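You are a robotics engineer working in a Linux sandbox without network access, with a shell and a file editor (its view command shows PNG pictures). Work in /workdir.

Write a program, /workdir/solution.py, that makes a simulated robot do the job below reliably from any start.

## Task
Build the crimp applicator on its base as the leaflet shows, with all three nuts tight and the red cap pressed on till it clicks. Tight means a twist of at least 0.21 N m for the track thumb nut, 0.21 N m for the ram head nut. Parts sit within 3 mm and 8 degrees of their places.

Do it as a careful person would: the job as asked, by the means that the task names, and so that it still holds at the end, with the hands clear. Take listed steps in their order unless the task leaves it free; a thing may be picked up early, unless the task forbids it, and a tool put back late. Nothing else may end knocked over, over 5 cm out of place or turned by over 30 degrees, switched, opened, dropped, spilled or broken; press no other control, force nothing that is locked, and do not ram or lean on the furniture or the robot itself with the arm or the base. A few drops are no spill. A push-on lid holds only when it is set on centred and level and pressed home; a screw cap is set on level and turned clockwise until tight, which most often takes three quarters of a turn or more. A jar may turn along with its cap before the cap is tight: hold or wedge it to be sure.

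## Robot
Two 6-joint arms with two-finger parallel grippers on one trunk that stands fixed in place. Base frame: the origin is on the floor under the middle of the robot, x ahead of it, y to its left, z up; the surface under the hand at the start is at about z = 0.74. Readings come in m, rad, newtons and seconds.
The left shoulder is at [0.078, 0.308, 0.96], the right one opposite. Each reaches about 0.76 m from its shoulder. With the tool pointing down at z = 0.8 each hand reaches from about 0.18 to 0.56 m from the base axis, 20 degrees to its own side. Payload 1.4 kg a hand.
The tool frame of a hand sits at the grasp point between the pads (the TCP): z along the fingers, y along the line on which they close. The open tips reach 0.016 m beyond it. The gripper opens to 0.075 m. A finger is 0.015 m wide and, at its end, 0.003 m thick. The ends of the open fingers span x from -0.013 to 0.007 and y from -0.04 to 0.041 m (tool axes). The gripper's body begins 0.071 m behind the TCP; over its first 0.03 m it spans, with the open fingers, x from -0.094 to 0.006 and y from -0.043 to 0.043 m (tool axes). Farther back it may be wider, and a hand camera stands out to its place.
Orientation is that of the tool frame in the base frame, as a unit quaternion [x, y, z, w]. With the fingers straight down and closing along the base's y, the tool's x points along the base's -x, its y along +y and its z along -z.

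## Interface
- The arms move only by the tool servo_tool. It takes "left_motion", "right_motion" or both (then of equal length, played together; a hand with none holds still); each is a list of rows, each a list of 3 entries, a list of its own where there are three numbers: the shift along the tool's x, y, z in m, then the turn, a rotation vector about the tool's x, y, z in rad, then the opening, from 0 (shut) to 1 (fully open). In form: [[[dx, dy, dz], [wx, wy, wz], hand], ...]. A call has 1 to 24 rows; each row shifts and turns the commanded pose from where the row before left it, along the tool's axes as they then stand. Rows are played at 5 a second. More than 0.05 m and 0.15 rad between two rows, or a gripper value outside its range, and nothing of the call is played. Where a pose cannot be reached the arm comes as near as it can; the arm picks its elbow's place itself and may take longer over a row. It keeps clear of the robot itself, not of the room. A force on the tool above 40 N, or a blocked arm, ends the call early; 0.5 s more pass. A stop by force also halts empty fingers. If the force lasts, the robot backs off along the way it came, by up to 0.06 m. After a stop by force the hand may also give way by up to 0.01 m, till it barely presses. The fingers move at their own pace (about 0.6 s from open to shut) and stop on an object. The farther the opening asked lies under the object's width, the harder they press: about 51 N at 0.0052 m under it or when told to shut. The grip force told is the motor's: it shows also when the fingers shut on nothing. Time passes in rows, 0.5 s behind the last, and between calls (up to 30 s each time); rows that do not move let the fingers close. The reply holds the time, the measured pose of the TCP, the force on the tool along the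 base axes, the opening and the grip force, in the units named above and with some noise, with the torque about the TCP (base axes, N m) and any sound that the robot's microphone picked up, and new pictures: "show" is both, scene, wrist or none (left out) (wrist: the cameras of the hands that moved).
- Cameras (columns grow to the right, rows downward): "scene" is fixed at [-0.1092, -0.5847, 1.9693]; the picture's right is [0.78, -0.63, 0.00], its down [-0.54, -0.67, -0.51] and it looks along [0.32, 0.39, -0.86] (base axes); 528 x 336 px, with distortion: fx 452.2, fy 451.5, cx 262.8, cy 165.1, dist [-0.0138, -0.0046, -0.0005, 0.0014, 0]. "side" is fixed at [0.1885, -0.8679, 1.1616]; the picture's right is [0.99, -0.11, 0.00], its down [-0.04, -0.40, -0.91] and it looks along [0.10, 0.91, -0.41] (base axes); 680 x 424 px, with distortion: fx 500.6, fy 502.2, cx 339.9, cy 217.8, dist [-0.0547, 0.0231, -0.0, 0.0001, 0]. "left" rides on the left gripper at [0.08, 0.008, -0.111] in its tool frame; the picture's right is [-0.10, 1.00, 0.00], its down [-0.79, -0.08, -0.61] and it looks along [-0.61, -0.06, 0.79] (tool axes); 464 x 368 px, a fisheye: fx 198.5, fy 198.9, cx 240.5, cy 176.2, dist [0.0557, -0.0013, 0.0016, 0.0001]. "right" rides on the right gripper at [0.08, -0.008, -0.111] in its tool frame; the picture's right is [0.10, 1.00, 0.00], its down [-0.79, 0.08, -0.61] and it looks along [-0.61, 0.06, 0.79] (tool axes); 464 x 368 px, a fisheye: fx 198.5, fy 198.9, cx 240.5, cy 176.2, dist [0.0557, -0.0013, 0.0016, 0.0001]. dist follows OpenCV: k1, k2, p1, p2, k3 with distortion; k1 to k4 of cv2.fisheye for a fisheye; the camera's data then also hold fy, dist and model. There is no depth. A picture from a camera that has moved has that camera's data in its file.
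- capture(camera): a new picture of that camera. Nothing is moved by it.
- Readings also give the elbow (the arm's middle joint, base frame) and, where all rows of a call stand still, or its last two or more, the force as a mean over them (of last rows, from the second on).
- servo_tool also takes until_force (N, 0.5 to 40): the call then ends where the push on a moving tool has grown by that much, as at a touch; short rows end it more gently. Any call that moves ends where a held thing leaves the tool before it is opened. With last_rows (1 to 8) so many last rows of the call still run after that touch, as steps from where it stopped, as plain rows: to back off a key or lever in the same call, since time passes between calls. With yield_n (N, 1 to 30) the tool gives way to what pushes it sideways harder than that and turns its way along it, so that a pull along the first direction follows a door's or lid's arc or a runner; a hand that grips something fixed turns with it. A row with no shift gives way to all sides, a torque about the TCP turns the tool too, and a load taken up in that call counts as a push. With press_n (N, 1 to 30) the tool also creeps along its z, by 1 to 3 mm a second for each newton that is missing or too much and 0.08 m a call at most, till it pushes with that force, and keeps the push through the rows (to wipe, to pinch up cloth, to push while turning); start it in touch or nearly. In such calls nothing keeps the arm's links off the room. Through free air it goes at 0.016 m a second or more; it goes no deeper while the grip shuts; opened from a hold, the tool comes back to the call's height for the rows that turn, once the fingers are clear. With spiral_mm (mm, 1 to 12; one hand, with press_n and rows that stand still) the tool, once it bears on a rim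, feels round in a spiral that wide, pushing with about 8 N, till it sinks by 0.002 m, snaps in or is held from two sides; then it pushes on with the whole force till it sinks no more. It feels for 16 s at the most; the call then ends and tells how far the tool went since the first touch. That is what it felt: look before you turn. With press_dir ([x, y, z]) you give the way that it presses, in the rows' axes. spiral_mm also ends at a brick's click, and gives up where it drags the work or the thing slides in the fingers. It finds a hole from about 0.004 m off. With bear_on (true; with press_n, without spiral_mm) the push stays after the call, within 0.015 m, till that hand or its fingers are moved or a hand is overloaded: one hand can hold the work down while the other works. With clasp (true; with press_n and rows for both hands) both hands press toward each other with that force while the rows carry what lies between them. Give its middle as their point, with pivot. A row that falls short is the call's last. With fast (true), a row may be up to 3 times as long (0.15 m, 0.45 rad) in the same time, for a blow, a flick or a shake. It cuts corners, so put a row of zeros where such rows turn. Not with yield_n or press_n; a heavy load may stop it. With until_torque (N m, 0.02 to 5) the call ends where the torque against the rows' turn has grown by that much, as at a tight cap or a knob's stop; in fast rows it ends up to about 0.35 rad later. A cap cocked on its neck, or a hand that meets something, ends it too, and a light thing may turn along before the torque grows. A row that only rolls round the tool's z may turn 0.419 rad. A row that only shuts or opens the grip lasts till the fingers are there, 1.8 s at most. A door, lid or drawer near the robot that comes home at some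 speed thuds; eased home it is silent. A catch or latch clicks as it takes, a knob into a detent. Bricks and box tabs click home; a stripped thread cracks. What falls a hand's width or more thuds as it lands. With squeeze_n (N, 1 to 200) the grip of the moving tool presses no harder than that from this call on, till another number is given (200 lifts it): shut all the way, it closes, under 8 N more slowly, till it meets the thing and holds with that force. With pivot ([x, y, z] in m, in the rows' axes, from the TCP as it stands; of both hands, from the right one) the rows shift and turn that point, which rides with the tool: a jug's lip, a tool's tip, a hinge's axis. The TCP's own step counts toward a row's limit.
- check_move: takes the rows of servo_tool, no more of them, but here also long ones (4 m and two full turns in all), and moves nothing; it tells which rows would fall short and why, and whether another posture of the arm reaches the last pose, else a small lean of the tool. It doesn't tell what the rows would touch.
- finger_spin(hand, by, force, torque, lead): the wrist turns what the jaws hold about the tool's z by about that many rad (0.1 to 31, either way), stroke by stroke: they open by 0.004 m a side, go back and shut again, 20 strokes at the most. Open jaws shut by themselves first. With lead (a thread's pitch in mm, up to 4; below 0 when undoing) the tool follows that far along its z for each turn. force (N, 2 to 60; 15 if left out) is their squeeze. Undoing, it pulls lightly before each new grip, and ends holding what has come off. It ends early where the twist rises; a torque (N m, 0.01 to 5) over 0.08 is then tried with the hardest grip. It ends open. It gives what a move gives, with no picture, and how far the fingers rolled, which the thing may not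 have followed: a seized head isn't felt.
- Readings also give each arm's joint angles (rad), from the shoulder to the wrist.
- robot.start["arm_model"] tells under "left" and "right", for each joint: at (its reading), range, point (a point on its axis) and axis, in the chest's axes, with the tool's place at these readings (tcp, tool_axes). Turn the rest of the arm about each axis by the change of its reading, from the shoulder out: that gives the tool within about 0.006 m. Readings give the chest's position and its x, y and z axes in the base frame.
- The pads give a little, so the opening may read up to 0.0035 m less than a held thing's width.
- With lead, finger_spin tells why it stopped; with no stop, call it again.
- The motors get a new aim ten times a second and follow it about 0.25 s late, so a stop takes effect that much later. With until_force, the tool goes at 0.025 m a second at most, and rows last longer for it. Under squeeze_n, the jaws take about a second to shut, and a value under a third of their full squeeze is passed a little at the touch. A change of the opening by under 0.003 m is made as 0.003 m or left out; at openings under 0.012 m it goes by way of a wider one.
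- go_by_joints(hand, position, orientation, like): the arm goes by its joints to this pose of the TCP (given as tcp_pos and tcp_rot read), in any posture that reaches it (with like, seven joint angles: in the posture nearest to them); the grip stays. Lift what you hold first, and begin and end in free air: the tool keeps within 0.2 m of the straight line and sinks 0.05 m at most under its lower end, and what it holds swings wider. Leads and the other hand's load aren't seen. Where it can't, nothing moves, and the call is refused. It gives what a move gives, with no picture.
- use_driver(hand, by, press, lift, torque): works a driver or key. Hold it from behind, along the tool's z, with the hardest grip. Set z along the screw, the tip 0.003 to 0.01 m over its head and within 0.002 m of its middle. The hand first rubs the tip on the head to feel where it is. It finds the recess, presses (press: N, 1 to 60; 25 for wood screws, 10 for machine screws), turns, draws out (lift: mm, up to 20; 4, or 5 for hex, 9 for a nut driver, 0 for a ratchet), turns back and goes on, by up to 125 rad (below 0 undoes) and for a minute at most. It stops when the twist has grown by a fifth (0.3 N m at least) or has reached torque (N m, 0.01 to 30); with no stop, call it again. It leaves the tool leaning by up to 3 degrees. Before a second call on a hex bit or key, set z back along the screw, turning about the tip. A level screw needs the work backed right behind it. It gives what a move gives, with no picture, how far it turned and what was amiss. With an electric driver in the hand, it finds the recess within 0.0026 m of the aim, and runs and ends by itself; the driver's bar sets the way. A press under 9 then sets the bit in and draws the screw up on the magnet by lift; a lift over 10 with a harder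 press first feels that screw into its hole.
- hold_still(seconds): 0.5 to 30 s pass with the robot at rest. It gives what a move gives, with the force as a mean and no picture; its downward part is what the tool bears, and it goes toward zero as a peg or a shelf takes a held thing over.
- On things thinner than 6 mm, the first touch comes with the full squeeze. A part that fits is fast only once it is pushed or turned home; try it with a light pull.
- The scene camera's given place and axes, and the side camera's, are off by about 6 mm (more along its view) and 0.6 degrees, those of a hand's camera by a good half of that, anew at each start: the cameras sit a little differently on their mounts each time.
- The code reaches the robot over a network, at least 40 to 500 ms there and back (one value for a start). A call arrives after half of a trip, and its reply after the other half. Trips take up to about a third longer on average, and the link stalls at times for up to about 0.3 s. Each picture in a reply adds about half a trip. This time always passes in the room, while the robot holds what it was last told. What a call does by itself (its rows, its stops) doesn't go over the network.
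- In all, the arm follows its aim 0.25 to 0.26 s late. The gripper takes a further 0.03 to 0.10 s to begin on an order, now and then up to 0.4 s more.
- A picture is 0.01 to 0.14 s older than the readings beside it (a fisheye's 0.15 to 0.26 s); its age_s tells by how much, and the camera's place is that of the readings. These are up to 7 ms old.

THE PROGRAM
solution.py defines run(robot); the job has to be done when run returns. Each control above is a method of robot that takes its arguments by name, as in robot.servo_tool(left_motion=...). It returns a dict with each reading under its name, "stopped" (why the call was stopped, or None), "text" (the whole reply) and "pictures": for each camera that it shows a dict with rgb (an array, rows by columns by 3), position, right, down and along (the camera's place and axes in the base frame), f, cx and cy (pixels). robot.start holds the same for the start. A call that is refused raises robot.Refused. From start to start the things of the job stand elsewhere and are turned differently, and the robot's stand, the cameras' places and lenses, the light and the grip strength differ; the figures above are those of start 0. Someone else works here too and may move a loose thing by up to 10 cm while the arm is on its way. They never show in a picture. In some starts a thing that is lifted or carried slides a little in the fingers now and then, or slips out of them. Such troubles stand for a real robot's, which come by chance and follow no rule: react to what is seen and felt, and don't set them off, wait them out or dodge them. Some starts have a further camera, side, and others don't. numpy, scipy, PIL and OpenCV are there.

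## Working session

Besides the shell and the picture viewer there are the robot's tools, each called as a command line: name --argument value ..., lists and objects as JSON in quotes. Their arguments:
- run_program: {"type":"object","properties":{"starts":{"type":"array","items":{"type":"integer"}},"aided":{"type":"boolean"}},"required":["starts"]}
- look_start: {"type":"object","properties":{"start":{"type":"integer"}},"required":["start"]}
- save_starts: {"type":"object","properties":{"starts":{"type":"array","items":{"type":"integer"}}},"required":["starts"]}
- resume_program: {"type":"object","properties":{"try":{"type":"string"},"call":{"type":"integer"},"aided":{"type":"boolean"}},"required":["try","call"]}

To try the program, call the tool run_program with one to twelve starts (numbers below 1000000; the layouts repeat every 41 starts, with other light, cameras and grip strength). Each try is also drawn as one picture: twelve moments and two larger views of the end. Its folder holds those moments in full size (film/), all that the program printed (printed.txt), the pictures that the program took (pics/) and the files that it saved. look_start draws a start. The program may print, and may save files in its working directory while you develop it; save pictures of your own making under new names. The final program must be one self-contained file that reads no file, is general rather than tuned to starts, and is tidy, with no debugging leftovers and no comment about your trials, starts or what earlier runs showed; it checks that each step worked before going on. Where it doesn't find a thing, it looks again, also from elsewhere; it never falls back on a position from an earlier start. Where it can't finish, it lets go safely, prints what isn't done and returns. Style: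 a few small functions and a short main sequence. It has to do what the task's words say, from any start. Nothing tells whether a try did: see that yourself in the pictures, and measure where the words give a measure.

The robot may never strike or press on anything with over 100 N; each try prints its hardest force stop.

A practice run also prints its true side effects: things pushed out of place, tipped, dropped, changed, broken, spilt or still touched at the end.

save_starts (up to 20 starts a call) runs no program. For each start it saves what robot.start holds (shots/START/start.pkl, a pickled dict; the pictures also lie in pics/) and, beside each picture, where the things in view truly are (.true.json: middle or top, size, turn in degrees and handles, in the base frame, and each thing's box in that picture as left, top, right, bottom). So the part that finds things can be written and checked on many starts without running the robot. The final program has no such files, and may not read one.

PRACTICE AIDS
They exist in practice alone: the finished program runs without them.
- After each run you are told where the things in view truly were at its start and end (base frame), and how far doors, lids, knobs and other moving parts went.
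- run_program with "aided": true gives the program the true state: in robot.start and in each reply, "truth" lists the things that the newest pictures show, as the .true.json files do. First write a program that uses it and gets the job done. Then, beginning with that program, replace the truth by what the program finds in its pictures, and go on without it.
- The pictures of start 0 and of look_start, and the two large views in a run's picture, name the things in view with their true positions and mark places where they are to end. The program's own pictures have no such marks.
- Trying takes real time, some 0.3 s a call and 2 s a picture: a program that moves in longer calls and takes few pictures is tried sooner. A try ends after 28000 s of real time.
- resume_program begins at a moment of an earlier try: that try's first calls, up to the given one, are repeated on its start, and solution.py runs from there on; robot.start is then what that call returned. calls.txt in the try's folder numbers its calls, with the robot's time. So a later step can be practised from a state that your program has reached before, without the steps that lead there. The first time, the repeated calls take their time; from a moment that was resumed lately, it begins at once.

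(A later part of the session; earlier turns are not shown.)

```bash
cd /workdir && python dev/ls.py 040; cat dev/ls.py
```

```text
===== 040_start10
64 outlier right 2 0.0031051082656489027
64 0.0 pivot bush: B0.71 B0.39 ex.53/.85 pl4.9[L] hv.63/.86 h.37 h.56 E1 h.51 E1 p L-0.7 s0.51/0.27
143 1.0 wire anvil: ex.53/.81 pl5.7[R] hv.66/.76 h.5 h.64 E1 h.56 E1 p s0.37/0.25
167 2.0 insulation anvil: ex.39/.63 pl4.9[R] hv.39/.52 h.35 h.48 E1 h.45 E0 p h.39 E1 d-0.3 p p p p p p p h.47 E1 p h.46 E1 d-0.4 p h.55 E1 d0.2 p h.41 E1 d0.3 p h.37 E1 d0.3 p h.3 E2 d0.1 p s0.43/0.26
228 3.0 feed lever: ex.72/.84 pl10.3[LL] pl7.3[LL] hv.69/.88 h.72 h.69 DOWN ex.74/.89 pl5.2[L] pl2.2[L] hv.73/.90 h.71 h.66 E0 h.62 E1 p h.57 E1 d2.1 p L9.0 L8.0 L6.6 h.52 E1 d10.5 h.63 E1 p L8.2 L7.4 L6.4 h.52 E0 d10.7 h.63 E1 p L8.3 L7.3 L6.7 h.51 E1 d10.4 s0.52/0.38
314 4.0 track spacer: ex.52/.77 pl2.3[L] hv.5/.78 h.52 h.45 E0 p p p L-1.0 s0.47/0.35
349 5.0 track spacer: ex.20/.38 !!the track spacer is not where it was
355 5.1 track spacer: B0.71 B0.39 ex.45/.65 pl11.1[L] hv.34/.46 h.41 h.61 E0 p p L-0.8 s0.50/0.40
460 6.0 red cap: ex.72/.83 !!no grasp takes the red cap to its place
466 6.1 red cap: ex.79/.85 !!no grasp takes the red cap to its place
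472 6.2 red cap: ex.77/.85 !!no grasp takes the red cap to its place
478 6.3 red cap: ex.75/.85 !!no grasp takes the red cap to its place
484 6.4 red cap: ex.79/.85 !!no grasp takes the red cap to its place
490 6.5 red cap: ex.77/.85 !!no grasp takes the red cap to its place
496 6.6 red cap: ex.79/.85 !!no grasp takes the red cap to its place
502 6.7 red cap: ex.81/.85 !!no grasp takes the red cap to its place
511 END
===== 040_start17
66 outlier left 1 0.006765602739981968
66 0.0 pivot bush: B0.66 B0.46 ex.58/.89 pl3.4[L] hv.61/.92 h.52 h.61 E0 h.46 E0 p L-1.3 s0.61/0.42
150 1.0 wire anvil: ex.51/.72 pl10.0[RR] hv.62/.65 h.56 h.62 DOWN ex.66/.86 pl5.7[R] hv.56/.75 h.53 h.57 E0 h.51 E1 p L-0.6 s0.28/0.19
199 2.0 insulation anvil: ex.45/.46 !!the insulation anvil is not where it was
206 2.1 insulation anvil: B0.67 B0.46 ex.38/.62 pl4.3[R] hv.35/.58 h.36 h.52 E1 h.43 E0 p L-0.1 s0.48/0.33
291 3.0 feed lever: ex.83/.90 pl4.6[L] hv.74/.91 h.76 h.67 E0 h.72 E1 p s0.63/0.38
313 4.0 track spacer: ex.52/.71 pl2.3[L] hv.52/.77 h.45 h.63 E0 p L-1.4 s0.46/0.44
342 5.0 track spacer: ex.51/.70 pl1.5[R] hv.29/.67 h.38 h.54 E1 p L-1.8 s0.35/0.23
374 6.0 red cap: ex.81/.89 pl5.6[L] hv.69/.82 h.45 h.59 h.51 p p h.46 d-0.1 snap'] p s0.58/0.30
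403 7.0 feed track: ex.44/.76 pl2.8[L] hv.42/.75 h.39 h.47 E1 p L18.1 L-1.7 s0.60/0.32
430 8.0 strip guide: ex.73/.89 pl7.5[L] hv.71/.84 h.63 h.52 E0 p L-0.4 s0.56/0.37
455 9.0 drag washer: ex.75/.90 pl3.3[L] hv.73/.91 h.55 h.51 E1 p p p L-0.5 s0.48/0.42
487 10.0 drag washer: ex.51/.80 pl5.2[L] hv.67/.93 h.57 h.43 E0 p p L-0.0 s0.57/0.51
524 11.0 thumb nut: ex.67/.86 pl0.7[L] hv.67/.88 h.54 h.65 p h.56 d4.0 screwl,195,t15 S6.04/3 s0.47/0.18
637 12.0 thumb nut: ex.60/.85 pl1.5[L] hv.57/.93 h.5 h.46 p h.42 d3.8 screwr,195,t8 S6.21/3 s0.41/0.23
766 13.0 ram: ex.26/.40 !!the ram is not where it was
774 13.1 ram: B0.68 B0.44 ex.44/.64 pl13.3[RL] hv.35/.57 h.37 h.32 DOWN ex.46/.61 pl7.2[L] hv.48/.60 h.68 h.57 E0 p L-1.6 s0.44/0.23
870 14.0 wire crimper: ex.57/.80 pl2.2[R] hv.59/.79 h.46 h.49 E1 h.44 E1 p L-2.0 s0.48/0.44
898 15.0 insulation crimper: ex.49/.69 pl2.3[R] hv.47/.61 h.31 h.56 E1 h.46 E0 p p L-1.2 s0.47/0.39
925 16.0 wire dial: ex.64/.87 pl2.4[R] hv.64/.87 h.56 h.56 E1 p L-0.3 s0.40/0.19
950 17.0 insulation dial: ex.56/.87 pl2.9[R] hv.61/.89 h.52 h.61 E1 p L-0.2 s0.36/0.28
977 18.0 guard: ex.60/.85 pl5.2[R] hv.58/.83 h.45 h.32 h.3 p p p L0.8 s0.56/0.65 s0.41/0.30
1020 19.0 head nut: ex.34/.66 pl13.3[RL] hv.48/.85 h.6 h.52 DOWN ex.30/.55 pl4.7[L] hv.22/.16 !!the head nut is not under the hand
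1061 19.1 head nut: ex.26/.43 !!the head nut is not where it was
1067 19.2 head nut: B0.67 B0.53 ex.24/.44 !!the head nut is not where it was
1142 19.3 head nut: B0.69 B0.53 ex.24/.41 !!the head nut is not where it was
1222 19.4 head nut: B0.68 B0.52 ex.28/.46 pl4.5[R] hv.15/.48 h.18 h.16 p p p p p p p p h.17 p p p p p p p p h.18 p p p p p p p p !!the head nut does not go in
1407 19.5 head nut: h.25 DOWN ex.44/.72 pl13.7[LR] hv.46/.57 h.41 h.48 DOWN ex.41/.68 pl4.8[R] hv.32/.67 h.46 h.44 p h.48 d1.5 p h.49 d1.5 p p h.49 d1.7 p h.49 d1.3 p p p h.46 p h.48 d1.3 p h.48 d1.5 p h.49 d1.6 p h.5 d1.6 p p p p h.5 p h.48 d1.5 p p p p p p h.49 d1.5 p h.5 d1.5 !!the head nut does not go in
1580 19.6 head nut: h.46 p p h.47 d1.5 p h.49 d1.3 p h.49 d1.5 p h.49 d1.2 p h.47 d1.3 p h.48 d1.4 p h.47 d1.4 h.49 p h.5 d1.3 p h.49 d1.2 p h.5 d1.2 p h.5 d1.0 p p h.49 d1.1 p h.47 d0.9 p h.49 d1.4 h.48 p p p p h.49 d1.3 p h.5 d1.4 p p p !!the head nut does not go in
1720 19.7 head nut: h.38 DOWN ex.19/.34 !!the head nut is not where it was
1742 END
import sys,re,glob
# short summary of a run's log
for d in sorted(glob.glob('/workdir/runs/%s*'%sys.argv[1])):
    print('=====',d.split('/')[-1])
    out=[];cur=None
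    for l in open(d+'/log.txt'):
        t,_,r=l.strip().partition(' ')
        r=r.strip()
        if r.startswith('STEP'):
            if cur: print(cur)
            w=r.split(); cur='%s %s.%s %s:'%(t,w[1],w[-1],' '.join(w[2:-2]))
        elif cur is None:
            if r.startswith(('outlier','TROUBLE')): print(t,r)
        elif r.startswith('examined'): cur+=' ex%s/%s'%(re.search(r' (\d\.\d\d) ',r).group(1)[1:],re.search(r'like (\S+)',r).group(1)[1:])
        elif r.startswith('plan'): cur+=' pl%s[%s]'%(re.search(r' (\d+\.\d) \[',r).group(1),''.join(x[0].upper() for x in re.findall(r"'(left|right)'",r)))
        elif r.startswith('hover'): cur+=' hv%s/%s'%(r.split()[1][1:],r.split()[3][1:])
        elif r.startswith('held'): cur+=' h%s'%r.split()[1][1:]
        elif r.startswith('depth by'): cur+=' d'+r.split()[-1]
        elif r.startswith('TRUE'): cur+=' E%.0f'%max(abs(float(x)) for x in r[r.index('[')+1:-1].split()[:2])
        elif r.startswith('peck'): cur+=' p'
        elif r.startswith('lower'): cur+=' L%s'%re.search(r'h (-?\d+\.\d)',r).group(1)
        elif r.startswith('press'): cur+=' P%s'%r.split()[1]
        elif r.startswith('stroke'): cur=re.sub(r' S[\d.]+/\d+$','',cur)+' S%s/%s'%(r.split()[3],r.split()[4])
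        elif r.startswith('seat'): 
            v=[float(x) for x in r[r.rindex('[')+1:r.rindex(']')].split()]; cur+=' s%.2f/%.2f'%(v[0],max(v[1:]))
        elif r.startswith('TROUBLE'): cur+=' !!'+r[8:]
        elif r.startswith('stopped') and 'torque' not in r: cur+=' <'+r[9:60]+'>'
        elif r.startswith("['heard"): cur+=' '+r[9:30]
        elif r.startswith('touched'): cur+=' TOUCH'
        elif r.startswith('base moved'): cur+=' '+r
        elif r.startswith('screw'): cur+=' screw%s,%.0f,t%.0f'%(r.split()[1][0],float(r.split()[3])-float(r.split()[2]),float(r.split()[5]))
        elif r.startswith('set down'): cur+=' DOWN'
        elif r.startswith('not at rest'): cur+=' ~'
        elif r.startswith('board'): cur+=' B%.2f'%float(r.split()[1])
        elif r.startswith('END'): cur+='\n'+t+' END'
    print(cur)
```

```bash
cd /workdir && cat src/i_planning.py src/p_job.py src/g_bench.py
```

```text
# ---------------------------------------------------------------- choosing grasps, and where to set a part down between them

TILTS = np.arange(48) * 7.5 * DEG
# Where on the pads a part is pinched: x and the way up from the tip, in mm, and the cost.
PAD_SPOTS = ((0.5, 1.5, 1.6), (0.5, 3.5, 0.5), (0, 6, 0), (3.7, 2, 2.6))
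BACK_OFF = np.array([0, 8, 18, 32]) * MM
TAKING_SLACK, LEAVING_SLACK = 10 * MM, 5 * MM
REGRASP_COST, LEAN_COST, SLOP_COST = 4.0, 0.7, 1.5


@lru_cache(None)
def grasps(kind):
    """The hand's poses on a part, their widths and costs; grasps that differ only in tilt follow each other."""
    hands, widths, costs = [], [], []
    for point, axis, width, own in kind.pinches:
        sides = [0] if len(kind.alike) > 1 and kind is not LEVER else [0, np.pi]
        for side, (x, depth, cost) in itertools.product(sides, PAD_SPOTS):
            frame = pose(np.array(point) * MM) @ turn("z", side + {"x": np.pi / 2, "y": 0}[axis]) @ FINGERS_DOWN
            poses = frame @ turn("y", TILTS) @ shift(-x * MM, 0, depth * MM - FINGER_TIP)
            cuts = clearance(hand_with_camera(round(width) + 8), poses, [(kind.shape, np.eye(4))]) < 2.4 * MM
            hands.append(poses)
            widths.append(np.full(len(poses), width * MM))
            costs.append(np.where(cuts, np.inf, cost + own))
    return np.vstack(hands), np.concatenate(widths), np.concatenate(costs)


def posture_costs(arm, hands, lift):
    """How awkward it is for the arm to hold its hand like this, and higher by the lift; inf where it can't."""
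    room = np.minimum(joint_room(arm.joints_for(hands)), joint_room(arm.joints_for(raised(hands, lift))) + 0.02)
    lean = np.arccos(np.clip(-hands[:, 2, 2], -1, 1))
    return np.where(room > 0.04, 0.1 / np.maximum(room, 0.04) + (lean / (35 * DEG)) ** 2, np.inf)


def squeeze_costs(hands, width, floor, things, lift):
    """How cramped it is for the hand to come and go there; inf where it does not fit."""
    shape = hand_with_camera(round(width / MM))
    costs = np.where(clearance(shape, hands, floor[1:], 4 * MM) > 0.7 * MM, 0.0, np.inf)
    beside = np.full(len(hands), 9 * MM)
    for moved in [hands @ shift(z=-way) for way in BACK_OFF] + [raised(hands, lift * share) for share in (0.3, 1)]:
        some = np.flatnonzero(np.isfinite(costs) & (beside > -1.5 * MM))
        beside[some] = np.minimum(beside[some], clearance(shape, moved[some], things, 9 * MM))
    return np.where(beside > -1.5 * MM, costs + ((9 * MM - beside) / (4 * MM)) ** 2.5, np.inf)


def above(level, kind, at, slack):
    """For each grasp and each of the part's like poses: whether the hand points down and stays over the level."""
    holds, widths, own = grasps(kind)
    hands = at @ kind.alike @ holds[:, None]
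    fine = np.isfinite(own)[:, None] & (hands[..., 2, 2] < -0.2)
    for width in np.unique(widths):
        some = fine & (widths == width)[:, None]
        heights = hands[some][:, 2, :3] @ hand_with_camera(round((width + slack) / MM)).vertices.T
        fine[some] = heights.min(1) + hands[some][:, 2, 3] > level + 0.7 * MM
    return fine


class Station:
    """A pose of a part, and what it costs each arm to hold it there by each grasp in each of its like poses."""

    def __init__(self, bench, kind, at, things, slack, lift, fine=None):
        self.bench, self.kind, self.at, self.things, self.slack, self.lift = bench, kind, at, things, slack, lift
        self.rows = np.argwhere(above(TABLE_Z, kind, at, slack) if fine is None else fine)
        self.hands = at @ kind.alike[self.rows[:, 1]] @ grasps(kind)[0][self.rows[:, 0]]
        self.postures = np.array([posture_costs(arm, self.hands, lift) for arm in bench.arms])
        self.squeezes, self.checked = np.zeros(len(self.rows)), np.zeros(len(grasps(kind)[0]), bool)
        self.update()

    def update(self):
        self.costs = np.full((2, len(self.checked), len(self.kind.alike)), np.inf, np.float32)
        self.costs[:, self.rows[:, 0], self.rows[:, 1]] = self.postures + self.squeezes
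        self.least = self.costs.min(2)

    def check(self, grasp):
        """Adds what the things round about cost to this grasp and its neighbours in tilt. Tells if that was news."""
        if self.checked[grasp]:
            return False
        family = np.arange(len(self.checked)) // 12 == grasp // 12
        some = family[self.rows[:, 0]] & np.isfinite(self.postures).any(0)
        width = grasps(self.kind)[1][grasp] + self.slack
        self.squeezes[some] = squeeze_costs(self.hands[some], width, self.bench.floor(), self.things, self.lift)
        self.checked |= family
        self.update()
        return True

    def best(self):
        """The least cost of holding the part here, with the arm and the grasp that have it."""
        while True:
            costs = self.least + grasps(self.kind)[2]
            arm, grasp = np.unravel_index(costs.argmin(), costs.shape)
            if np.isinf(costs.min()) or not self.check(grasp):
                return costs.min(), arm, grasp

    def hand(self, arm, grasp):
        return self.at @ self.kind.alike[self.costs[arm, grasp].argmin()] @ grasps(self.kind)[0][grasp]


def free_spots(bench, part):
    """Level places with room round them: the best in the middle, on the left and on the right."""
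    front = bench.first_base[0, 3] - 0.21
    spots = np.array([(x, y, TABLE_Z) for x in np.arange(front + 0.05, 0.5, 0.015) for y in np.arange(-0.42, 0.43, 0.015)])
    size = norm(np.ptp(part.shape.bounds, axis=0)) / 2
    level = np.ones(len(spots), bool)
    for board, at in bench.floor()[1:]:
        outside = (np.abs(carry(inverse(at), spots)[:, :2]) - board.bounds[1, :2]).max(1)
        spots[outside < 0, 2] += BOARD_TOP * MM
        level &= np.abs(outside) > size + 12 * MM
    probes = np.vstack([carry(at, shape.probes) for shape, at in bench.things(part)[1:]])
    room = cKDTree(probes[probes[:, 2] < TABLE_Z + 0.08, :2]).query(spots[:, :2])[0] - size
    spots, room = spots[level & (room > 12 * MM)], room[level & (room > 12 * MM)]
    wishes = [(0.33, 0.0), (0.38, 0.23), (0.38, -0.23), (0.46, 0.33), (0.46, -0.33)]
    best = {(0.4 * norm(spots[:, :2] - wish) - np.minimum(room, 0.06)).argmin() for wish in wishes if len(spots)}
    return spots[sorted(best)]


def stopovers(bench, part):
    """The poses in which the part may be set down."""
    kind, things, stations = part.kind, bench.things(part), []
    for rest in kind.rests:
        level = abs(rest[2, 2]) > 0.9
        if kind.is_round and not level and len(kind.alike) > len(ROUND):
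            continue
        yaws = ROUND[:1] if kind.is_round and level else ROUND[:12] if level and kind.alike is HALVES else ROUND
        fine = above(0, kind, kind.resting(np.zeros(3), rest), TAKING_SLACK)
        for spot, yaw in itertools.product(free_spots(bench, part), yaws):
            stations.append(Station(bench, kind, kind.resting(spot, yaw @ rest), things, TAKING_SLACK, 30 * MM, fine))
    return stations


@dataclass
class Move:
    """An arm takes a part by the hold and brings it to its seat with a spin, or else to a stopover."""
    arm: Arm
    hold: np.ndarray
    width: float
    spin: np.ndarray = None
    stopover: np.ndarray = None


def cheapest_chain(stations, own, direct):
    """The cheapest legs from the first station to the second, and their cost.

    A leg is (from, to, arm, grasp on taking, grasp on leaving). The two grasps differ where the part is let go
    of while it leans a little, to settle by itself.
    """
    least, slop = np.array([station.least for station in stations]), stations[0].kind.slop
    numbers, slops = np.arange(len(own)), np.arange(-slop, slop + 1)
    neighbours = numbers - numbers % len(TILTS) + (numbers + slops[:, None]) % len(TILTS)
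    leavings = least[..., neighbours] + SLOP_COST * np.abs(slops)[:, None] + REGRASP_COST
    leavings[1] = np.where(slops[:, None] == 0, least[1][:, None], np.inf)
    to_go, legs, best_leavings = np.full(len(stations), np.inf), {}, leavings.min(2)
    to_go[1] = 0
    for first in [False] * 3 * (len(stations) > 2) + [True]:
        arrivals = best_leavings + to_go[:, None, None]
        arrivals[:1 + (first and not direct)] = np.inf
        totals = least + arrivals.min(0) + own
        for start in np.flatnonzero((totals.min((1, 2)) < to_go - 1e-6) & ((np.arange(len(stations)) == 0) == first)):
            arm, grasp = divmod(totals[start].argmin(), len(own))
            end = arrivals[:, arm, grasp].argmin()
            legs[start] = start, end, arm, grasp, neighbours[leavings[end, arm, :, grasp].argmin(), grasp]
            to_go[start] = totals[start, arm, grasp]
    chain = [legs[0]] if 0 in legs else []
    while chain and chain[-1][1] != 1:
        chain.append(legs[chain[-1][1]])
    return chain, to_go[0]


def first_station(bench, part, things):
    """The station where the part lies. One that leans too much for the fingers is taken as if it leaned less."""
    middle, twist, options = pose(part.centre), gap(levelled(bench, part.kind, part.at), part.at)[3:], []
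    for share in (0,) if part.level else (0, 0.3, 0.6, 0.9):
        at = nudged(middle, share * np.r_[0, 0, 1.5 * MM, twist]) @ inverse(middle) @ part.at
        station = Station(bench, part.kind, at, things, TAKING_SLACK, bench.lift(part))
        options.append((station.best()[0] + 12 * share, share, station))
    return min(options, key=lambda option: option[0])[1:]


def checked_chain(bench, part, stations, own, direct):
    """The cheapest chain whose grasps have room; stopovers are added to the stations when they may pay."""
    while True:
        chain, cost = cheapest_chain(stations, own, direct)
        if any([stations[start].check(taking) | stations[end].check(leaving) for start, end, _, taking, leaving in chain]):
            continue
        if len(stations) > 2 or cost < REGRASP_COST + 3 or not (more := stopovers(bench, part)):
            return chain, cost
        stations += more


def plan(bench, part, step, whim=0):
    """The first move of the best way to get the part to its place; the more whim, the likelier another way."""
    kind, things = part.kind, bench.things(part)
    _, widths, own = grasps(kind)
    own = own + whim * np.repeat(bench.dice.uniform(size=len(own) // 4), 4)
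    part.at = kind.squared(part.at)
    share, first = first_station(bench, part, things)
    stations, seat, best = [first, None], raised(bench.base @ step.seat, 2 * MM), (np.inf, None)
    for angle, lean in zip(step.leans, step.leanings):
        if best[0] > angle * LEAN_COST + 3:
            stations[1] = Station(bench, kind, seat @ lean, things, LEAVING_SLACK, step.descent)
            chain, cost = checked_chain(bench, part, stations, own, not share)
            if cost + angle * LEAN_COST < best[0]:
                note("plan", kind.name, "share %.1f lean %d" % (share, angle), "%.1f" % cost, [(bench.arms[a].side, g // 192, g // 48 % 4, (g % 48 * 7.5 + 180) % 360 - 180, h - g, stations[e].at[:3, 3].round(2).tolist(), stations[e].at[2, :3].round(1).tolist()) for _, e, a, g, h in np.array(chain).tolist()])
                _, end, arm, taking, leaving = chain[0]
                hold = inverse(part.at) @ first.hand(arm, taking)
                move, there = Move(bench.arms[arm], hold, widths[taking]), stations[end].hand(arm, leaving) @ inverse(hold)
                if end == 1:
                    move.spin = inverse(seat) @ there
                else:
                    move.stopover = raised(there, kind.lowest(stations[end].at) - kind.lowest(there))
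                best = cost + angle * LEAN_COST, move
    if best[1] is None:
        raise Trouble(f"no grasp takes the {kind.name} to its place")
    return best[1]


def handiest(bench, arm, poses, slack, lift):
    """The number of the pose to which the arm can best bring the part as it holds it, or None."""
    hands = poses @ inverse(arm.load.in_hand)
    costs = posture_costs(arm, hands, lift)
    costs[carry(hands, hand_with_camera(round((arm.width + slack) / MM)).vertices)[..., 2].min(1) < TABLE_Z - MM] = np.inf
    some = np.argsort(costs)[:min(np.isfinite(costs).sum(), 60)]
    costs = costs[some] + squeeze_costs(hands[some], arm.width + slack, bench.floor()[:1], bench.things(), lift)
    return some[costs.argmin()] if np.isfinite(costs).any() else None


# ---------------------------------------------------------------- the job

ATTEMPTS = 8


def fetch(bench, step, attempt):
    """Takes the step's part, setting it down and taking it anew as needed. Returns the arm and the part's spin."""
    for _ in range(6):
        parts = sorted((part for part in bench.loose if part.kind is step.kind and part.merit), key=lambda part: -part.merit)
        if not parts:
            raise Surprise(f"the {step.kind.name} is not to be seen")
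        part = parts[attempt // 2 % len(parts)]
        examine(bench, part, attempt)
        move = plan(bench, part, step, whim=attempt // 2)
        take(bench, part, move, attempt)
        if move.stopover is None:
            return move.arm, move.spin
        set_down(bench, move.arm, move.stopover)
    raise Trouble(f"the {step.kind.name} does not come to lie as it should")


def notice_drops(bench):
    for arm in bench.arms:
        if arm.load and arm.width < 2 * MM:
            arm.load.at, arm.load.merit, bench.stale = on_table(arm.hand), 0, True
            bench.loose.append(arm.load)
            arm.load = None


def put_in(bench, step, attempt):
    """Brings the step's part into its place from wherever it is. Returns the arm, and whether it felt the seat."""
    arm = next((arm for arm in bench.arms if arm.load), None)
    if arm:
        if bench.stale:
            bench.find_base(arm)
            fit_held(arm, arm.look(), [], swing=5)
        for spins in step.leanings[:, None] @ step.kind.alike:
            best = handiest(bench, arm, raised(bench.base @ step.seat, 2 * MM) @ spins, LEAVING_SLACK, step.descent)
            if best is not None and (attempt % 2 == 0 or step.kind.is_tall or bench.stale):
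                return arm, Mounting(bench, arm, step, spins[best]).run()
        set_aside(bench, arm)
    if bench.stale:
        bench.find_base(bench.arms[0])
        survey(bench)
    arm, spin = fetch(bench, step, attempt)
    return arm, Mounting(bench, arm, step, spin).run()


def carry_out(bench, step):
    """Does one line of the leaflet, and tries again after whatever goes wrong."""
    for attempt in range(ATTEMPTS):
        note("STEP", STEPS.index(step), step.kind.name, "attempt", attempt)
        try:
            if step not in bench.seated:
                arm, felt_home = put_in(bench, step, attempt)
            else:
                arm, felt_home = bench.arms[step.place[1] < 0], False
                bench.find_base(arm)
            if step.kind in NUTS:
                arm, felt_home = Screwing(bench, step).run(), True
            return check_seat(bench, arm, step, felt_home)
        except Trouble as trouble:
            note("TROUBLE", trouble)
            print(f"{step.kind.name}: {trouble}")
            bench.stale |= isinstance(trouble, Surprise)
            notice_drops(bench)
    raise Trouble(f"gave up on the {step.kind.name}")


def leave(bench):
    """Puts down what a hand still holds and takes both hands clear."""
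    for arm in bench.arms:
        with contextlib.suppress(Trouble):
            if arm.load:
                set_aside(bench, arm)
        with contextlib.suppress(Trouble):
            park(arm, bench.obstacles(arm))


# ---------------------------------------------------------------- what is known of the bench

@dataclass(eq=False)
class Part:
    kind: Kind
    at: np.ndarray              # where it lies loose, or lay last
    merit: float = 0.0          # how well the pictures showed it there; 0 while its place is not known
    level: bool = True          # whether it lies in one of its ways, and does not lean on something
    in_hand: np.ndarray = None  # where it is in the hand that holds it
    as_taken: np.ndarray = None  # where it was taken to be when the fingers shut

    @property
    def shape(self):
        return self.kind.shape

    @property
    def centre(self):
        return self.kind.centre(self.at)


class Bench:
    def __init__(self, arms, base):
        self.arms, self.base, self.first_base = arms, base, base
        self.boards = [base @ LEFT_PLACE, base @ RIGHT_PLACE]
        self.loose = [Part(step.kind, self.boards[step.kind not in LEFT_KINDS]) for step in STEPS]
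        self.seated, self.misses, self.dice = [], [], np.random.default_rng(0)
        self.stale = True  # whether things have to be looked for afresh
        self.turns = 0.0   # how far the nut that was set on last has been turned

    def floor(self):
        return [(TABLE, shift(z=TABLE_Z)), (LEFT_BOARD, self.boards[0]), (RIGHT_BOARD, self.boards[1])]

    def applicator(self, without=None):
        return [(BASE, self.base)] + [(step.kind.shape, self.base @ step.seat) for step in self.seated if step is not without]

    def lying(self, without=()):
        """The loose parts whose places are known."""
        return [(part.shape, part.at) for part in self.loose if part.merit and part not in without]

    def things(self, without=None):
        """Everything that stands on the table and the boards."""
        fixed = [(TRUNK, np.eye(4)), (LEAFLET, self.first_base), (NEIGHBOURS, self.first_base), (HOLDERS, self.boards[1])]
        return fixed + self.applicator(without) + self.lying([without])

    def other(self, arm):
        return self.arms[arm is self.arms[0]]

    def obstacles(self, arm):
        return self.floor() + self.things() + self.other(arm).zones()

    def at_home(self, kind, at):
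        return kind in HOMES and norm(kind.centre(at) - kind.centre(self.boards[1] @ HOMES[kind])) < 6 * MM

    def lift(self, part):
        """How far the part has to be raised to be clear of what it lies in or on."""
        pins = [(step.entry + 4) * MM + TABLE_Z - part.at[2, 3] for step in STEPS
                if step.kind is part.kind and norm((self.base @ step.seat - part.at)[:2, 3]) < 6 * MM]
        return max([part.kind.lift * MM if self.at_home(part.kind, part.at) else 30 * MM] + pins)

    def times_missed(self, kind, at):
        """How often a close look has not borne out a part of this kind there."""
        return sum(other is kind and norm(centre - kind.centre(at)) < 12 * MM for other, centre in self.misses)

    def call_on(self, arm):
        """Gets the other arm out of this one's way."""
        park(self.other(arm), self.obstacles(self.other(arm)))

    def see_base(self, view):
        """The base's pose as this view has it."""
        found = fit(BASE, self.base, [view], spread(2, 0.5), self.applicator()[1:], MEDIUM, view_error=spread(0.02, 0.01))
        if found.support < 0.35:
            note("  base first", round(found.support, 2), found.count, mmdeg(gap(found.at, self.base)))
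            again = best_fit(BASE, self.base, [view], np.diag(spread(3, 0.5)), self.applicator()[1:], 8, spread(0.02, 0.01))
            found = max(found, again, key=lambda found: found.support)
        note("  base", round(found.support, 2), found.count, mmdeg(gap(found.at, self.base)))
        if found.support < 0.24:
            show(view, BASE, found.at)
            raise Surprise("the base is not where it was")
        return found.at

    def find_base(self, arm):
        self.call_on(arm)
        found = on_table(search_base(arm, self.obstacles(arm), self.seated, [self.base])[1].at)
        if np.abs(gap(found, self.base) / spread(3, 1)).max() > 1:
            note("base moved", mmdeg(gap(found, self.base)))
            self.base = found
```

```bash
cd /workdir && cat src/b_models.py && sed -n '/STEP 19 head nut attempt 0/,/STEP 19 head nut attempt 5/p' runs/040_start17/log.txt | grep -v -E '^\S+ +(peck|go|move)' | cut -c1-220 | head -80
```

```text
# ---------------------------------------------------------------- the things of the job (mm)

STUDS = ((-15, 80), (-15, 20))
PIVOT, STOP_PIN, TOWER = (36, 70), (36, 14), (32, -50)
PLATE_TOP, STUD_TOP, PIVOT_TOP, TOWER_TOP, BLOCK_TOP, CHANNEL_TOP = 17.8, 70, 50, 76, 30, 44
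RAM_TOP, RAM_STUD_TOP = 102, 134


def base_shape():
    base = Shape().box((-60, 60), (-105, 105), (0, PLATE_TOP))
    base.box((10, 56), (-76, -24), (PLATE_TOP, TOWER_TOP)).slot(*TOWER, 20.8, 20.8, TOWER_TOP)
    base.box((-37, 10), (-68, -32), (PLATE_TOP, BLOCK_TOP))
    for x in (-3, -25):
        base.slot(x, -50, 9.1, 19, BLOCK_TOP)
    for side in (-1, 1):
        outer, inner, floor = (-50 + side * y for y in (42, 30.2, 36.6))
        for xs, ys in (((-54.85, -41.15), (outer, floor)), ((-54.85, -50.6), (inner, floor)), ((-45.4, -41.15), (inner, floor))):
            base.box(xs, ys, (PLATE_TOP, CHANNEL_TOP), edges=False)
        rim = [(-54.85, outer), (-54.85, inner), (-50.6, inner), (-50.6, floor),
               (-45.4, floor), (-45.4, inner), (-41.15, inner), (-41.15, outer)]
        for z in (PLATE_TOP, CHANNEL_TOP):
            base.line(*[(x, y, z) for x, y in rim + rim[:1]])
        for x, y in rim[:2] + rim[6:]:
            base.line((x, y, PLATE_TOP), (x, y, CHANNEL_TOP))
    for stud in STUDS:
        base.rod(*stud, 3.9, (PLATE_TOP, STUD_TOP - 0.8))
    base.rod(*PIVOT, 2.8, (PLATE_TOP, PIVOT_TOP))
    return base.rod(*STOP_PIN, 7, (PLATE_TOP, 30)).rod(*STOP_PIN, 2.4, (30, 44))


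BASE = base_shape()
TABLE = Shape().box((-2000, 2000), (-2000, 2000), (-50, 0), edges=False)
LEAFLET = Shape().solid([(x, y, z) for y in (-250, 270) for x, z in ((170, 0), (350, 270), (350, 0))], edges=False)
TRUNK = Shape().box((-80, 172), (-440, 440), (820, 870)).rod(60, 300, 62, (870, 1020)).rod(60, -300, 62, (870, 1020))
# The room that loose parts may take up, and the room of what stands beside the work.
CLUTTER = Shape().box((-300, 170), (-520, 520), (0, 112), edges=False)
NEIGHBOURS = Shape().box((-300, 400), (-900, -520), (0, 70), edges=False)
BOARD_TOP = 8
# The boards have their origins in their middles; these are their usual places beside the base.
LEFT_BOARD, LEFT_PLACE = Shape().box((-135, 135), (-130, 130), (0, BOARD_TOP)), shift(-0.05, 0.28)
RIGHT_BOARD, RIGHT_PLACE = Shape().box((-135, 135), (-132.5, 132.5), (0, BOARD_TOP)), shift(-0.05, -0.2825)


def with_holders(shape):
    return (shape.box((55, 101), (64.5, 110.5), (8, 44), "blue").box((80, 104), (-107.5, 32.5), (8, 42), "blue")
            .box((8, 32), (-101.5, 26.5), (8, 18), "blue").box((-48, -28), (-106.5, -18.5), (8, 24), "blue"))


HOLDERS, RACK = with_holders(Shape()), with_holders(Shape().box(*RIGHT_BOARD.bounds.T / MM))

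ROUND, HALVES = turn("z", np.arange(24) * 15 * DEG), turn("z", [0, np.pi])
UPRIGHT, OVER, ON_SIDE, ON_FACE = np.eye(4), turn("y", np.pi), turn("x", np.pi / 2), turn("y", np.pi / 2)


@dataclass(eq=False)
class Kind:
    """A sort of part: z is up when it sits in its place, and 0 at its underside."""
    name: str
    shape: Shape
    alike: np.ndarray  # the poses in which it looks and works as it does unturned
    rests: tuple       # the ways in which it lies still on a table
    pinches: tuple     # where fingers take it: point, closing axis, width, cost
    lift: float = 30   # how far it is raised to be clear of a holder
    weight: float = 0  # in N, where it is enough to bend the arm
    slop: int = 2      # by how many steps of tilt it may lean when let go of, and still settle as meant

    @property
    def is_round(self):
        return len(self.alike) >= len(ROUND)

    @property
    def size(self):
        return norm(np.ptp(self.shape.bounds, axis=0))

    @property
    def is_tall(self):
        return self.shape.bounds[1, 2] > 50 * MM

    @property
    def ways(self):
        """The ways in which it may be found; a tall part can have been stood on its narrow end."""
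        return (*self.rests, UPRIGHT) if self.is_tall and self is not RAM else self.rests

    def centre(self, poses):
        return poses[..., :3, :] @ np.r_[self.shape.bounds.mean(0), 1]

    def lowest(self, poses):
        return carry(poses, self.shape.vertices)[..., 2].min(-1)

    def resting(self, spots, turns):
        """The part's poses when it is turned so and lies with its middle over the spots."""
        middle = self.centre(turns)
        return pose(spots) @ shift(-middle[..., 0], -middle[..., 1], -self.lowest(turns)) @ turns

    def squared(self, at):
        """The same pose of a round part, with its y axis level."""
        return at @ turn("z", np.arctan2(-at[2, 1], -at[2, 0])) if self.is_round else at


def either_way_up(alike, height):
    return products(alike, [UPRIGHT, shift(z=height * MM) @ OVER])


def ring(name, radius, height, colour, rests=(UPRIGHT,)):
    shape = Shape().rod(0, 0, radius, (0.5, height - 0.5), colour, 4.2)
    return Kind(name, shape, either_way_up(ROUND, height), rests, [((0, 0, height / 2), "y", 2 * radius, 0)])


def dial(name, radius, colour):
    shape = Shape().rod(0, 0, radius, (0.9, 9.2), colour, 4.1)
    return Kind(name, shape, ROUND, (UPRIGHT,), [((0, 0, 5), "y", 2 * radius, 0)])


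def nut(name, colour, capped):
    shape = Shape().rod(0, 0, 8.5, (0.4, 6.2), colour).rod(0, 0, 14, (6.2, 14.7), colour).circle(0, 0, 4.2, 0.4)
    if capped:
        cap = [(r * np.cos(a), r * np.sin(a), z) for a in np.arange(12) * np.pi / 6 for r, z in ((14, 14.7), (12, 18.5))]
        shape.solid(cap, colour, False).circle(0, 0, 12, 18.5)
    else:
        shape.circle(0, 0, 4.2, 14.7)
    return Kind(name, shape, ROUND, (UPRIGHT, OVER, ON_FACE), [((0, 0, 10.5), "y", 27.5, 0)])


def bar(name, xs, ys, height, colour, holes, alike, weight=0.0):
    shape = Shape().box(xs, ys, (0.15, height - 0.15), colour)
    for (y, radius), z in itertools.product(holes, (0.15, height - 0.15)):
        shape.circle(0, y, radius, z)
    pinches = [((sum(xs) / 2, sum(ys) / 2 + y, height / 2), "x", xs[1] - xs[0], abs(y) / 30) for y in (0, -12, 12)]
    return Kind(name, shape, alike, (UPRIGHT,), pinches, weight=weight)


def anvil(name, colour):
    profile = ((-9, 0.9), (9, 0.9), (-9, 20.7), (9, 20.7), (-1.6, 25.8), (1.6, 25.8))
    shape = Shape().solid([(x, y, z) for x in (-4, 4) for y, z in profile], colour)
    return Kind(name, shape, HALVES, (UPRIGHT, ON_FACE, ON_SIDE), [((0, 0, 19), "x", 8, 0), ((0, 0, 17), "y", 18, 0.3)], slop=1)


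def crimper(name, colour):
    shape = Shape().box((-4.9, 4.9), (-12.9, 12.9), (44.2, 57.8), colour).box((-3.1, 3.1), (-8, 8), (0.5, 44.2), colour)
    return Kind(name, shape, HALVES, (ON_FACE,), [((0, 0, 51), "x", 10, 0), ((0, 0, 51), "y", 26, 0)], 52, 0.5)


def ram():
    shape = Shape().box((-10, 10), (-10, 10), (1.5, 58), "silver").box((-66, 12), (-13.9, 13.9), (58.2, 67.8), "silver")
    shape.rod(0, 0, 3.7, (67.8, 99), "silver")
    for x, z in itertools.product((-35, -57), (58.2, 67.8)):
        shape.slot(x, 0, 7, 17, z)
    pinches = [((-12, 0, 63), "y", 28, 0), ((-28, 0, 63), "y", 28, 0.5), ((0, 0, 80), "x", 7.5, 3), ((0, 0, 36), "x", 20, 1)]
    return Kind("ram", shape, UPRIGHT[None], (*turn("x", [86 * DEG, -86 * DEG]), turn("y", -45.3 * DEG)), pinches, 55, 3.4, 0)


def guard():
    shape = Shape().box((-2.5, 2.5), (-35.9, 35.9), (58.2, 69.9), "gold").box((-2.1, 2.1), (-35.8, 35.8), (0, 58.2))
    return Kind("guard", shape, HALVES, (ON_FACE,), [((0, y, 63), "x", 5, abs(y) / 30) for y in (0, -12, 12)], 35)


BUSH, WASHER = ring("pivot bush", 12.3, 12, "gold", (UPRIGHT, ON_FACE)), ring("drag washer", 10.9, 8, "orange", (UPRIGHT, ON_FACE))
SPACER = ring("track spacer", 9.9, 16, "silver", (UPRIGHT, ON_FACE))
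WIRE_ANVIL, INSULATION_ANVIL = anvil("wire anvil", "gold"), anvil("insulation anvil", "silver")
WIRE_CRIMPER, INSULATION_CRIMPER = crimper("wire crimper", "gold"), crimper("insulation crimper", "silver")
WIRE_DIAL, INSULATION_DIAL = dial("wire dial", 20.85, "black"), dial("insulation dial", 16.4, "orange")
THUMB_NUT, HEAD_NUT = nut("thumb nut", "black", False), nut("head nut", "silver", True)
LEVER = bar("feed lever", (-10, 10), (-38.2, 40.2), 10, "orange", ((28.2, 4.4), (-28.2, 3.36)), either_way_up(UPRIGHT, 10))
TRACK = bar("feed track", (-20, 22), (-72, 50.3), 10, "silver", ((30, 4.3), (-30, 4.3)), UPRIGHT[None], 1.0)
GUIDE = bar("strip guide", (-12, 12), (-46, 46), 8, "black", ((30, 4.4), (-30, 4.4)), either_way_up(HALVES, 8))
CAP = Kind("red cap", Shape().rod(0, 0, 8.9, (0.3, 12.8), "red"), ROUND, (UPRIGHT, ON_FACE), [((0, 0, 7), "y", 18, 0)])
RAM, GUARD = ram(), guard()
NUTS = (THUMB_NUT, HEAD_NUT)
LEFT_KINDS = (BUSH, LEVER, SPACER, CAP, TRACK, GUIDE, WASHER, THUMB_NUT)
# Where parts stand in their holders on the right board.
HOMES = {kind: shift(*np.array(place) * MM) for kind, place in (
    (RAM, (78, 87.5, 9.8)), (GUARD, (-37.5, -63, 10)), (WIRE_CRIMPER, (92, -2.5, 9.9)), (INSULATION_CRIMPER, (92, -72.5, 9.9)),
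    (WIRE_ANVIL, (20, -2.5, 10)), (INSULATION_ANVIL, (20, -72.5, 10)))}


HOVER = 14


@dataclass(eq=False)
class Step:
    """A line of the leaflet: the part, its place on the base, and its underside's height on meeting pin or slot."""
    kind: Kind
    place: tuple
    entry: float
    span: float = 0      # how far from its middle it meets them
    leans: tuple = (0,)  # the angles at which it goes on, for a hand that can't hold it level there

    @property
    def seat(self):
        return shift(*np.array(self.place) * MM)

    @property
    def leanings(self):
        return turn("y", -np.array(self.leans) * DEG)

    @property
    def descent(self):
        return (self.entry + HOVER - self.place[2]) * MM


def on_studs(kind, height):
    return [Step(kind, (*stud, height), STUD_TOP) for stud in STUDS]


STEPS = [Step(BUSH, (*PIVOT, 18), PIVOT_TOP),
         Step(WIRE_ANVIL, (-3, -50, 20), BLOCK_TOP, 9), Step(INSULATION_ANVIL, (-25, -50, 20), BLOCK_TOP, 9),
         Step(LEVER, (36, 42, 30), PIVOT_TOP, 28, (0, 6, 10, 13, 16, 19)), *on_studs(SPACER, 18),
         Step(CAP, (*PIVOT, 40), PIVOT_TOP), Step(TRACK, (-15, 50, 34), STUD_TOP, 30),
         Step(GUIDE, (-15, 50, 42), STUD_TOP, 30), *on_studs(WASHER, 50), *on_studs(THUMB_NUT, 58),
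         Step(RAM, (*TOWER, 34), TOWER_TOP, 10),
         Step(WIRE_CRIMPER, (-3, -50, 58), RAM_TOP, 8), Step(INSULATION_CRIMPER, (-25, -50, 58), RAM_TOP, 8),
         Step(WIRE_DIAL, (*TOWER, 102), RAM_STUD_TOP), Step(INSULATION_DIAL, (*TOWER, 112), RAM_STUD_TOP),
         Step(GUARD, (-48, -50, 18), CHANNEL_TOP, 36), Step(HEAD_NUT, (*TOWER, 122), RAM_STUD_TOP)]
RAM_STEP = next(step for step in STEPS if step.kind is RAM)
1020 STEP 19 head nut attempt 0
1027   choices 32 [(1.23, 0.34, 0.66, 'L', 179), (1.23, 0.34, 0.66, 'L', 179), (1.23, 0.34, 0.66, 'L', 179), (1.23, 0.34, 0.66, 'L', 179)]
1027   examined head nut 0.34 like 0.66 290 moved 1.9 True 
1029 plan head nut share 0.0 lean 0 13.3 [('right', 0, 1, -142.5, 0, [0.38, 0.22, 0.76], [-1.0, 0.0, 0.0]), ('left', 0, 2, -52.5, 0, [0.51, -0.13, 0.86], [0.0, 0.0, 1.0])]
1033   hover 0.48 like 0.85 120 [ 1.91 -0.21 -0.87 -0.02 -0.02 -0.  ]
1034    reach [-0.46 -0.72 -1.59 -0.3   0.12  0.2 ] [-1.6 -0.1  1.7]
1034    reach [ 0.66  1.48 -1.06 -0.12 -0.07 -0.15] [0.4 1.4 0.7]
1034   shut [ 0.8   1.61 -0.98 -0.16 -0.05 -0.08] width 26.5 of 27.5
1035   held 0.6 like 0.90 99 [ 0.41  0.26  0.25 -0.04 -0.84 -0.02]
1036   lifted [ 0.74 -1.4  37.27 -0.62  0.11  0.03] [ 0.   0.  -2.1] w 26.5
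1046   held 0.52 like 0.82 102 [ 0.39 -0.08 -0.34  0.08 -0.02  0.06]
1047   set down [ 0.07 -0.7  -0.8  -0.01  0.21 -0.1 ] [-1.2 -2.6  2.5]
1057   choices 32 [(1.05, 0.3, 0.55, 'L', 89), (1.02, 0.37, 0.58, 'f', 86), (1.02, 0.29, 0.54, 'L', 89), (0.94, 0.29, 0.46, 'L', 89)]
1057   examined head nut 0.30 like 0.55 243 moved 4.3 True 
1057 plan head nut share 0.0 lean 0 4.7 [('left', 0, 2, -52.5, 0, [0.51, -0.13, 0.86], [0.0, 0.0, 1.0])]
1061   hover 0.22 like 0.16 89 [-1.68  0.51 -0.07  0.   -0.    0.04]
1061 TROUBLE the head nut is not under the hand
1061 STEP 19 head nut attempt 1
1067   choices 32 [(0.89, 0.26, 0.43, 'L', 89), (0.88, 0.25, 0.43, 'L', 89), (0.88, 0.25, 0.42, 'L', 89), (0.87, 0.23, 0.43, 'L', 89)]
1067   examined head nut 0.26 like 0.43 238 moved 2.8 True 
1067 TROUBLE the head nut is not where it was
1067 STEP 19 head nut attempt 2
1070 search 0.4937407830935093 0.5098208411265228 354 [ 0.48 -0.08  0.74]
1082 board 0.6747964303060953 [ 0.06 -0.39  0.    0.01  0.    0.01]
1097 board 0.5273299742108097 [-0.4   0.01 -0.01 -0.   -0.01  0.16]
1102 parts head nut 0.50 [-95,301] t88
1132 parts head nut 0.29 [20,-159] t89
1142   choices 32 [(0.68, 0.24, 0.44, 'f', 80), (0.66, 0.21, 0.43, 'f', 80), (0.64, 0.19, 0.42, 'f', 81), (0.63, 0.25, 0.37, 'f', 76)]
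1142   examined head nut 0.24 like 0.44 228 moved 10.4 False 
1142 TROUBLE the head nut is not where it was
1142 STEP 19 head nut attempt 3
1146 search 0.49252201726624656 0.5227886178640014 358 [ 0.48 -0.08  0.74]
1159 board 0.6896534632655342 [-0.17 -0.58 -0.    0.   -0.   -0.04]
1175 board 0.5272606801145244 [0.22 0.1  0.   0.   0.   0.01]
1180 parts head nut 0.30 [32,-160] t88
1211 parts head nut 0.29 [33,-159] t81
1222   choices 26 [(0.64, 0.24, 0.41, 'f', 103), (0.63, 0.25, 0.39, 'f', 102), (0.61, 0.25, 0.35, 'f', 116), (0.6, 0.26, 0.33, 'f', 116)]
1222   examined head nut 0.24 like 0.41 150 moved 9.7 False 
1222 TROUBLE the head nut is not where it was
1222 STEP 19 head nut attempt 4
1227 search 0.47085252454340876 0.4784187382476719 349 [ 0.48 -0.08  0.74]
1238 board 0.6751439884240924 [-0.25  0.62  0.   -0.01 -0.   -0.02]
1253 board 0.5221610564624276 [ 0.1   0.07  0.01 -0.01 -0.   -0.02]
1259 parts head nut 0.26 [38,-235] t93
1288 parts head nut 0.52 [-96,302] t154
1297   choices 32 [(0.79, 0.28, 0.46, 'f', 35), (0.73, 0.25, 0.44, 'f', 14), (0.73, 0.27, 0.41, 'f', 44), (0.73, 0.25, 0.43, 'f', 33)]
1297   examined head nut 0.28 like 0.46 204 moved 2.2 False 
1298 plan head nut share 0.0 lean 0 4.5 [('right', 0, 1, 45.0, 0, [0.51, -0.13, 0.86], [0.0, 0.0, 1.0])]
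1304   hover 0.15 like 0.48 112 [ 1.67 -0.14  0.38 -1.5  -0.69 -0.77]
1305    reach [-1.26 -0.02 -0.39 -0.1   0.05 -0.08] [-2.7 -2.4  0.1]
1306   shut [-1.18  0.01 -0.43  0.23 -0.01 -0.03] width 26.5 of 27.5
1307   slid? 0.18/0.29 0.19/0.31 [-0.9   0.24  0.88  0.2  -3.71  0.7 ]
1307   held 0.18 like 0.29 88 [-0.02  0.21 -0.07  0.09 -3.09  0.15]
1308   lifted [ 0.8  -1.1  37.84 -0.2   0.16 -0.12] [-1.2 -1.3 -0.3] w 26.5
1312   base 0.49 167 [ 0.37 -0.07  0.18 -0.05  0.13 -0.15]
1312   ram 0.54 32 [-0.37 -0.02  0.05  0.11 -0.5  -0.39]
1312   slid? 0.16/0.25 0.20/0.27 [ 3.51 -0.04 -1.    0.19 -5.93  0.55]
1312   held 0.16 like 0.25 88 [ 0.87  0.28  0.32 -0.05 -0.06 -0.01]
1346   base 0.52 157 [-0.38  1.35  0.29 -0.21  0.17  0.05]
1346   ram 0.58 26 [-0.34  0.03  0.07  0.03 -0.42  0.02]
1346   slid? 0.17/0.25 0.21/0.50 [-4.73 -0.03 -2.8   0.2  -3.87  0.54]
1346   held 0.17 like 0.25 87 [-0.22 -0.18  0.14 -0.07 -0.06 -0.1 ]
1380   base 0.5 156 [-0.29  1.41  0.23 -0.13  0.1   0.12]
1380   ram 0.56 27 [-0.41 -0.    0.05  0.04 -0.57 -0.04]
1380   slid? 0.18/0.38 0.22/0.42 [ -1.48   0.39   1.11  -0.09 -12.35   0.09]
1380   held 0.18 like 0.38 90 [ 0.75  0.12  0.05 -0.1   0.02 -0.08]
1407 TROUBLE the head nut does not go in
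1407 STEP 19 head nut attempt 5
```

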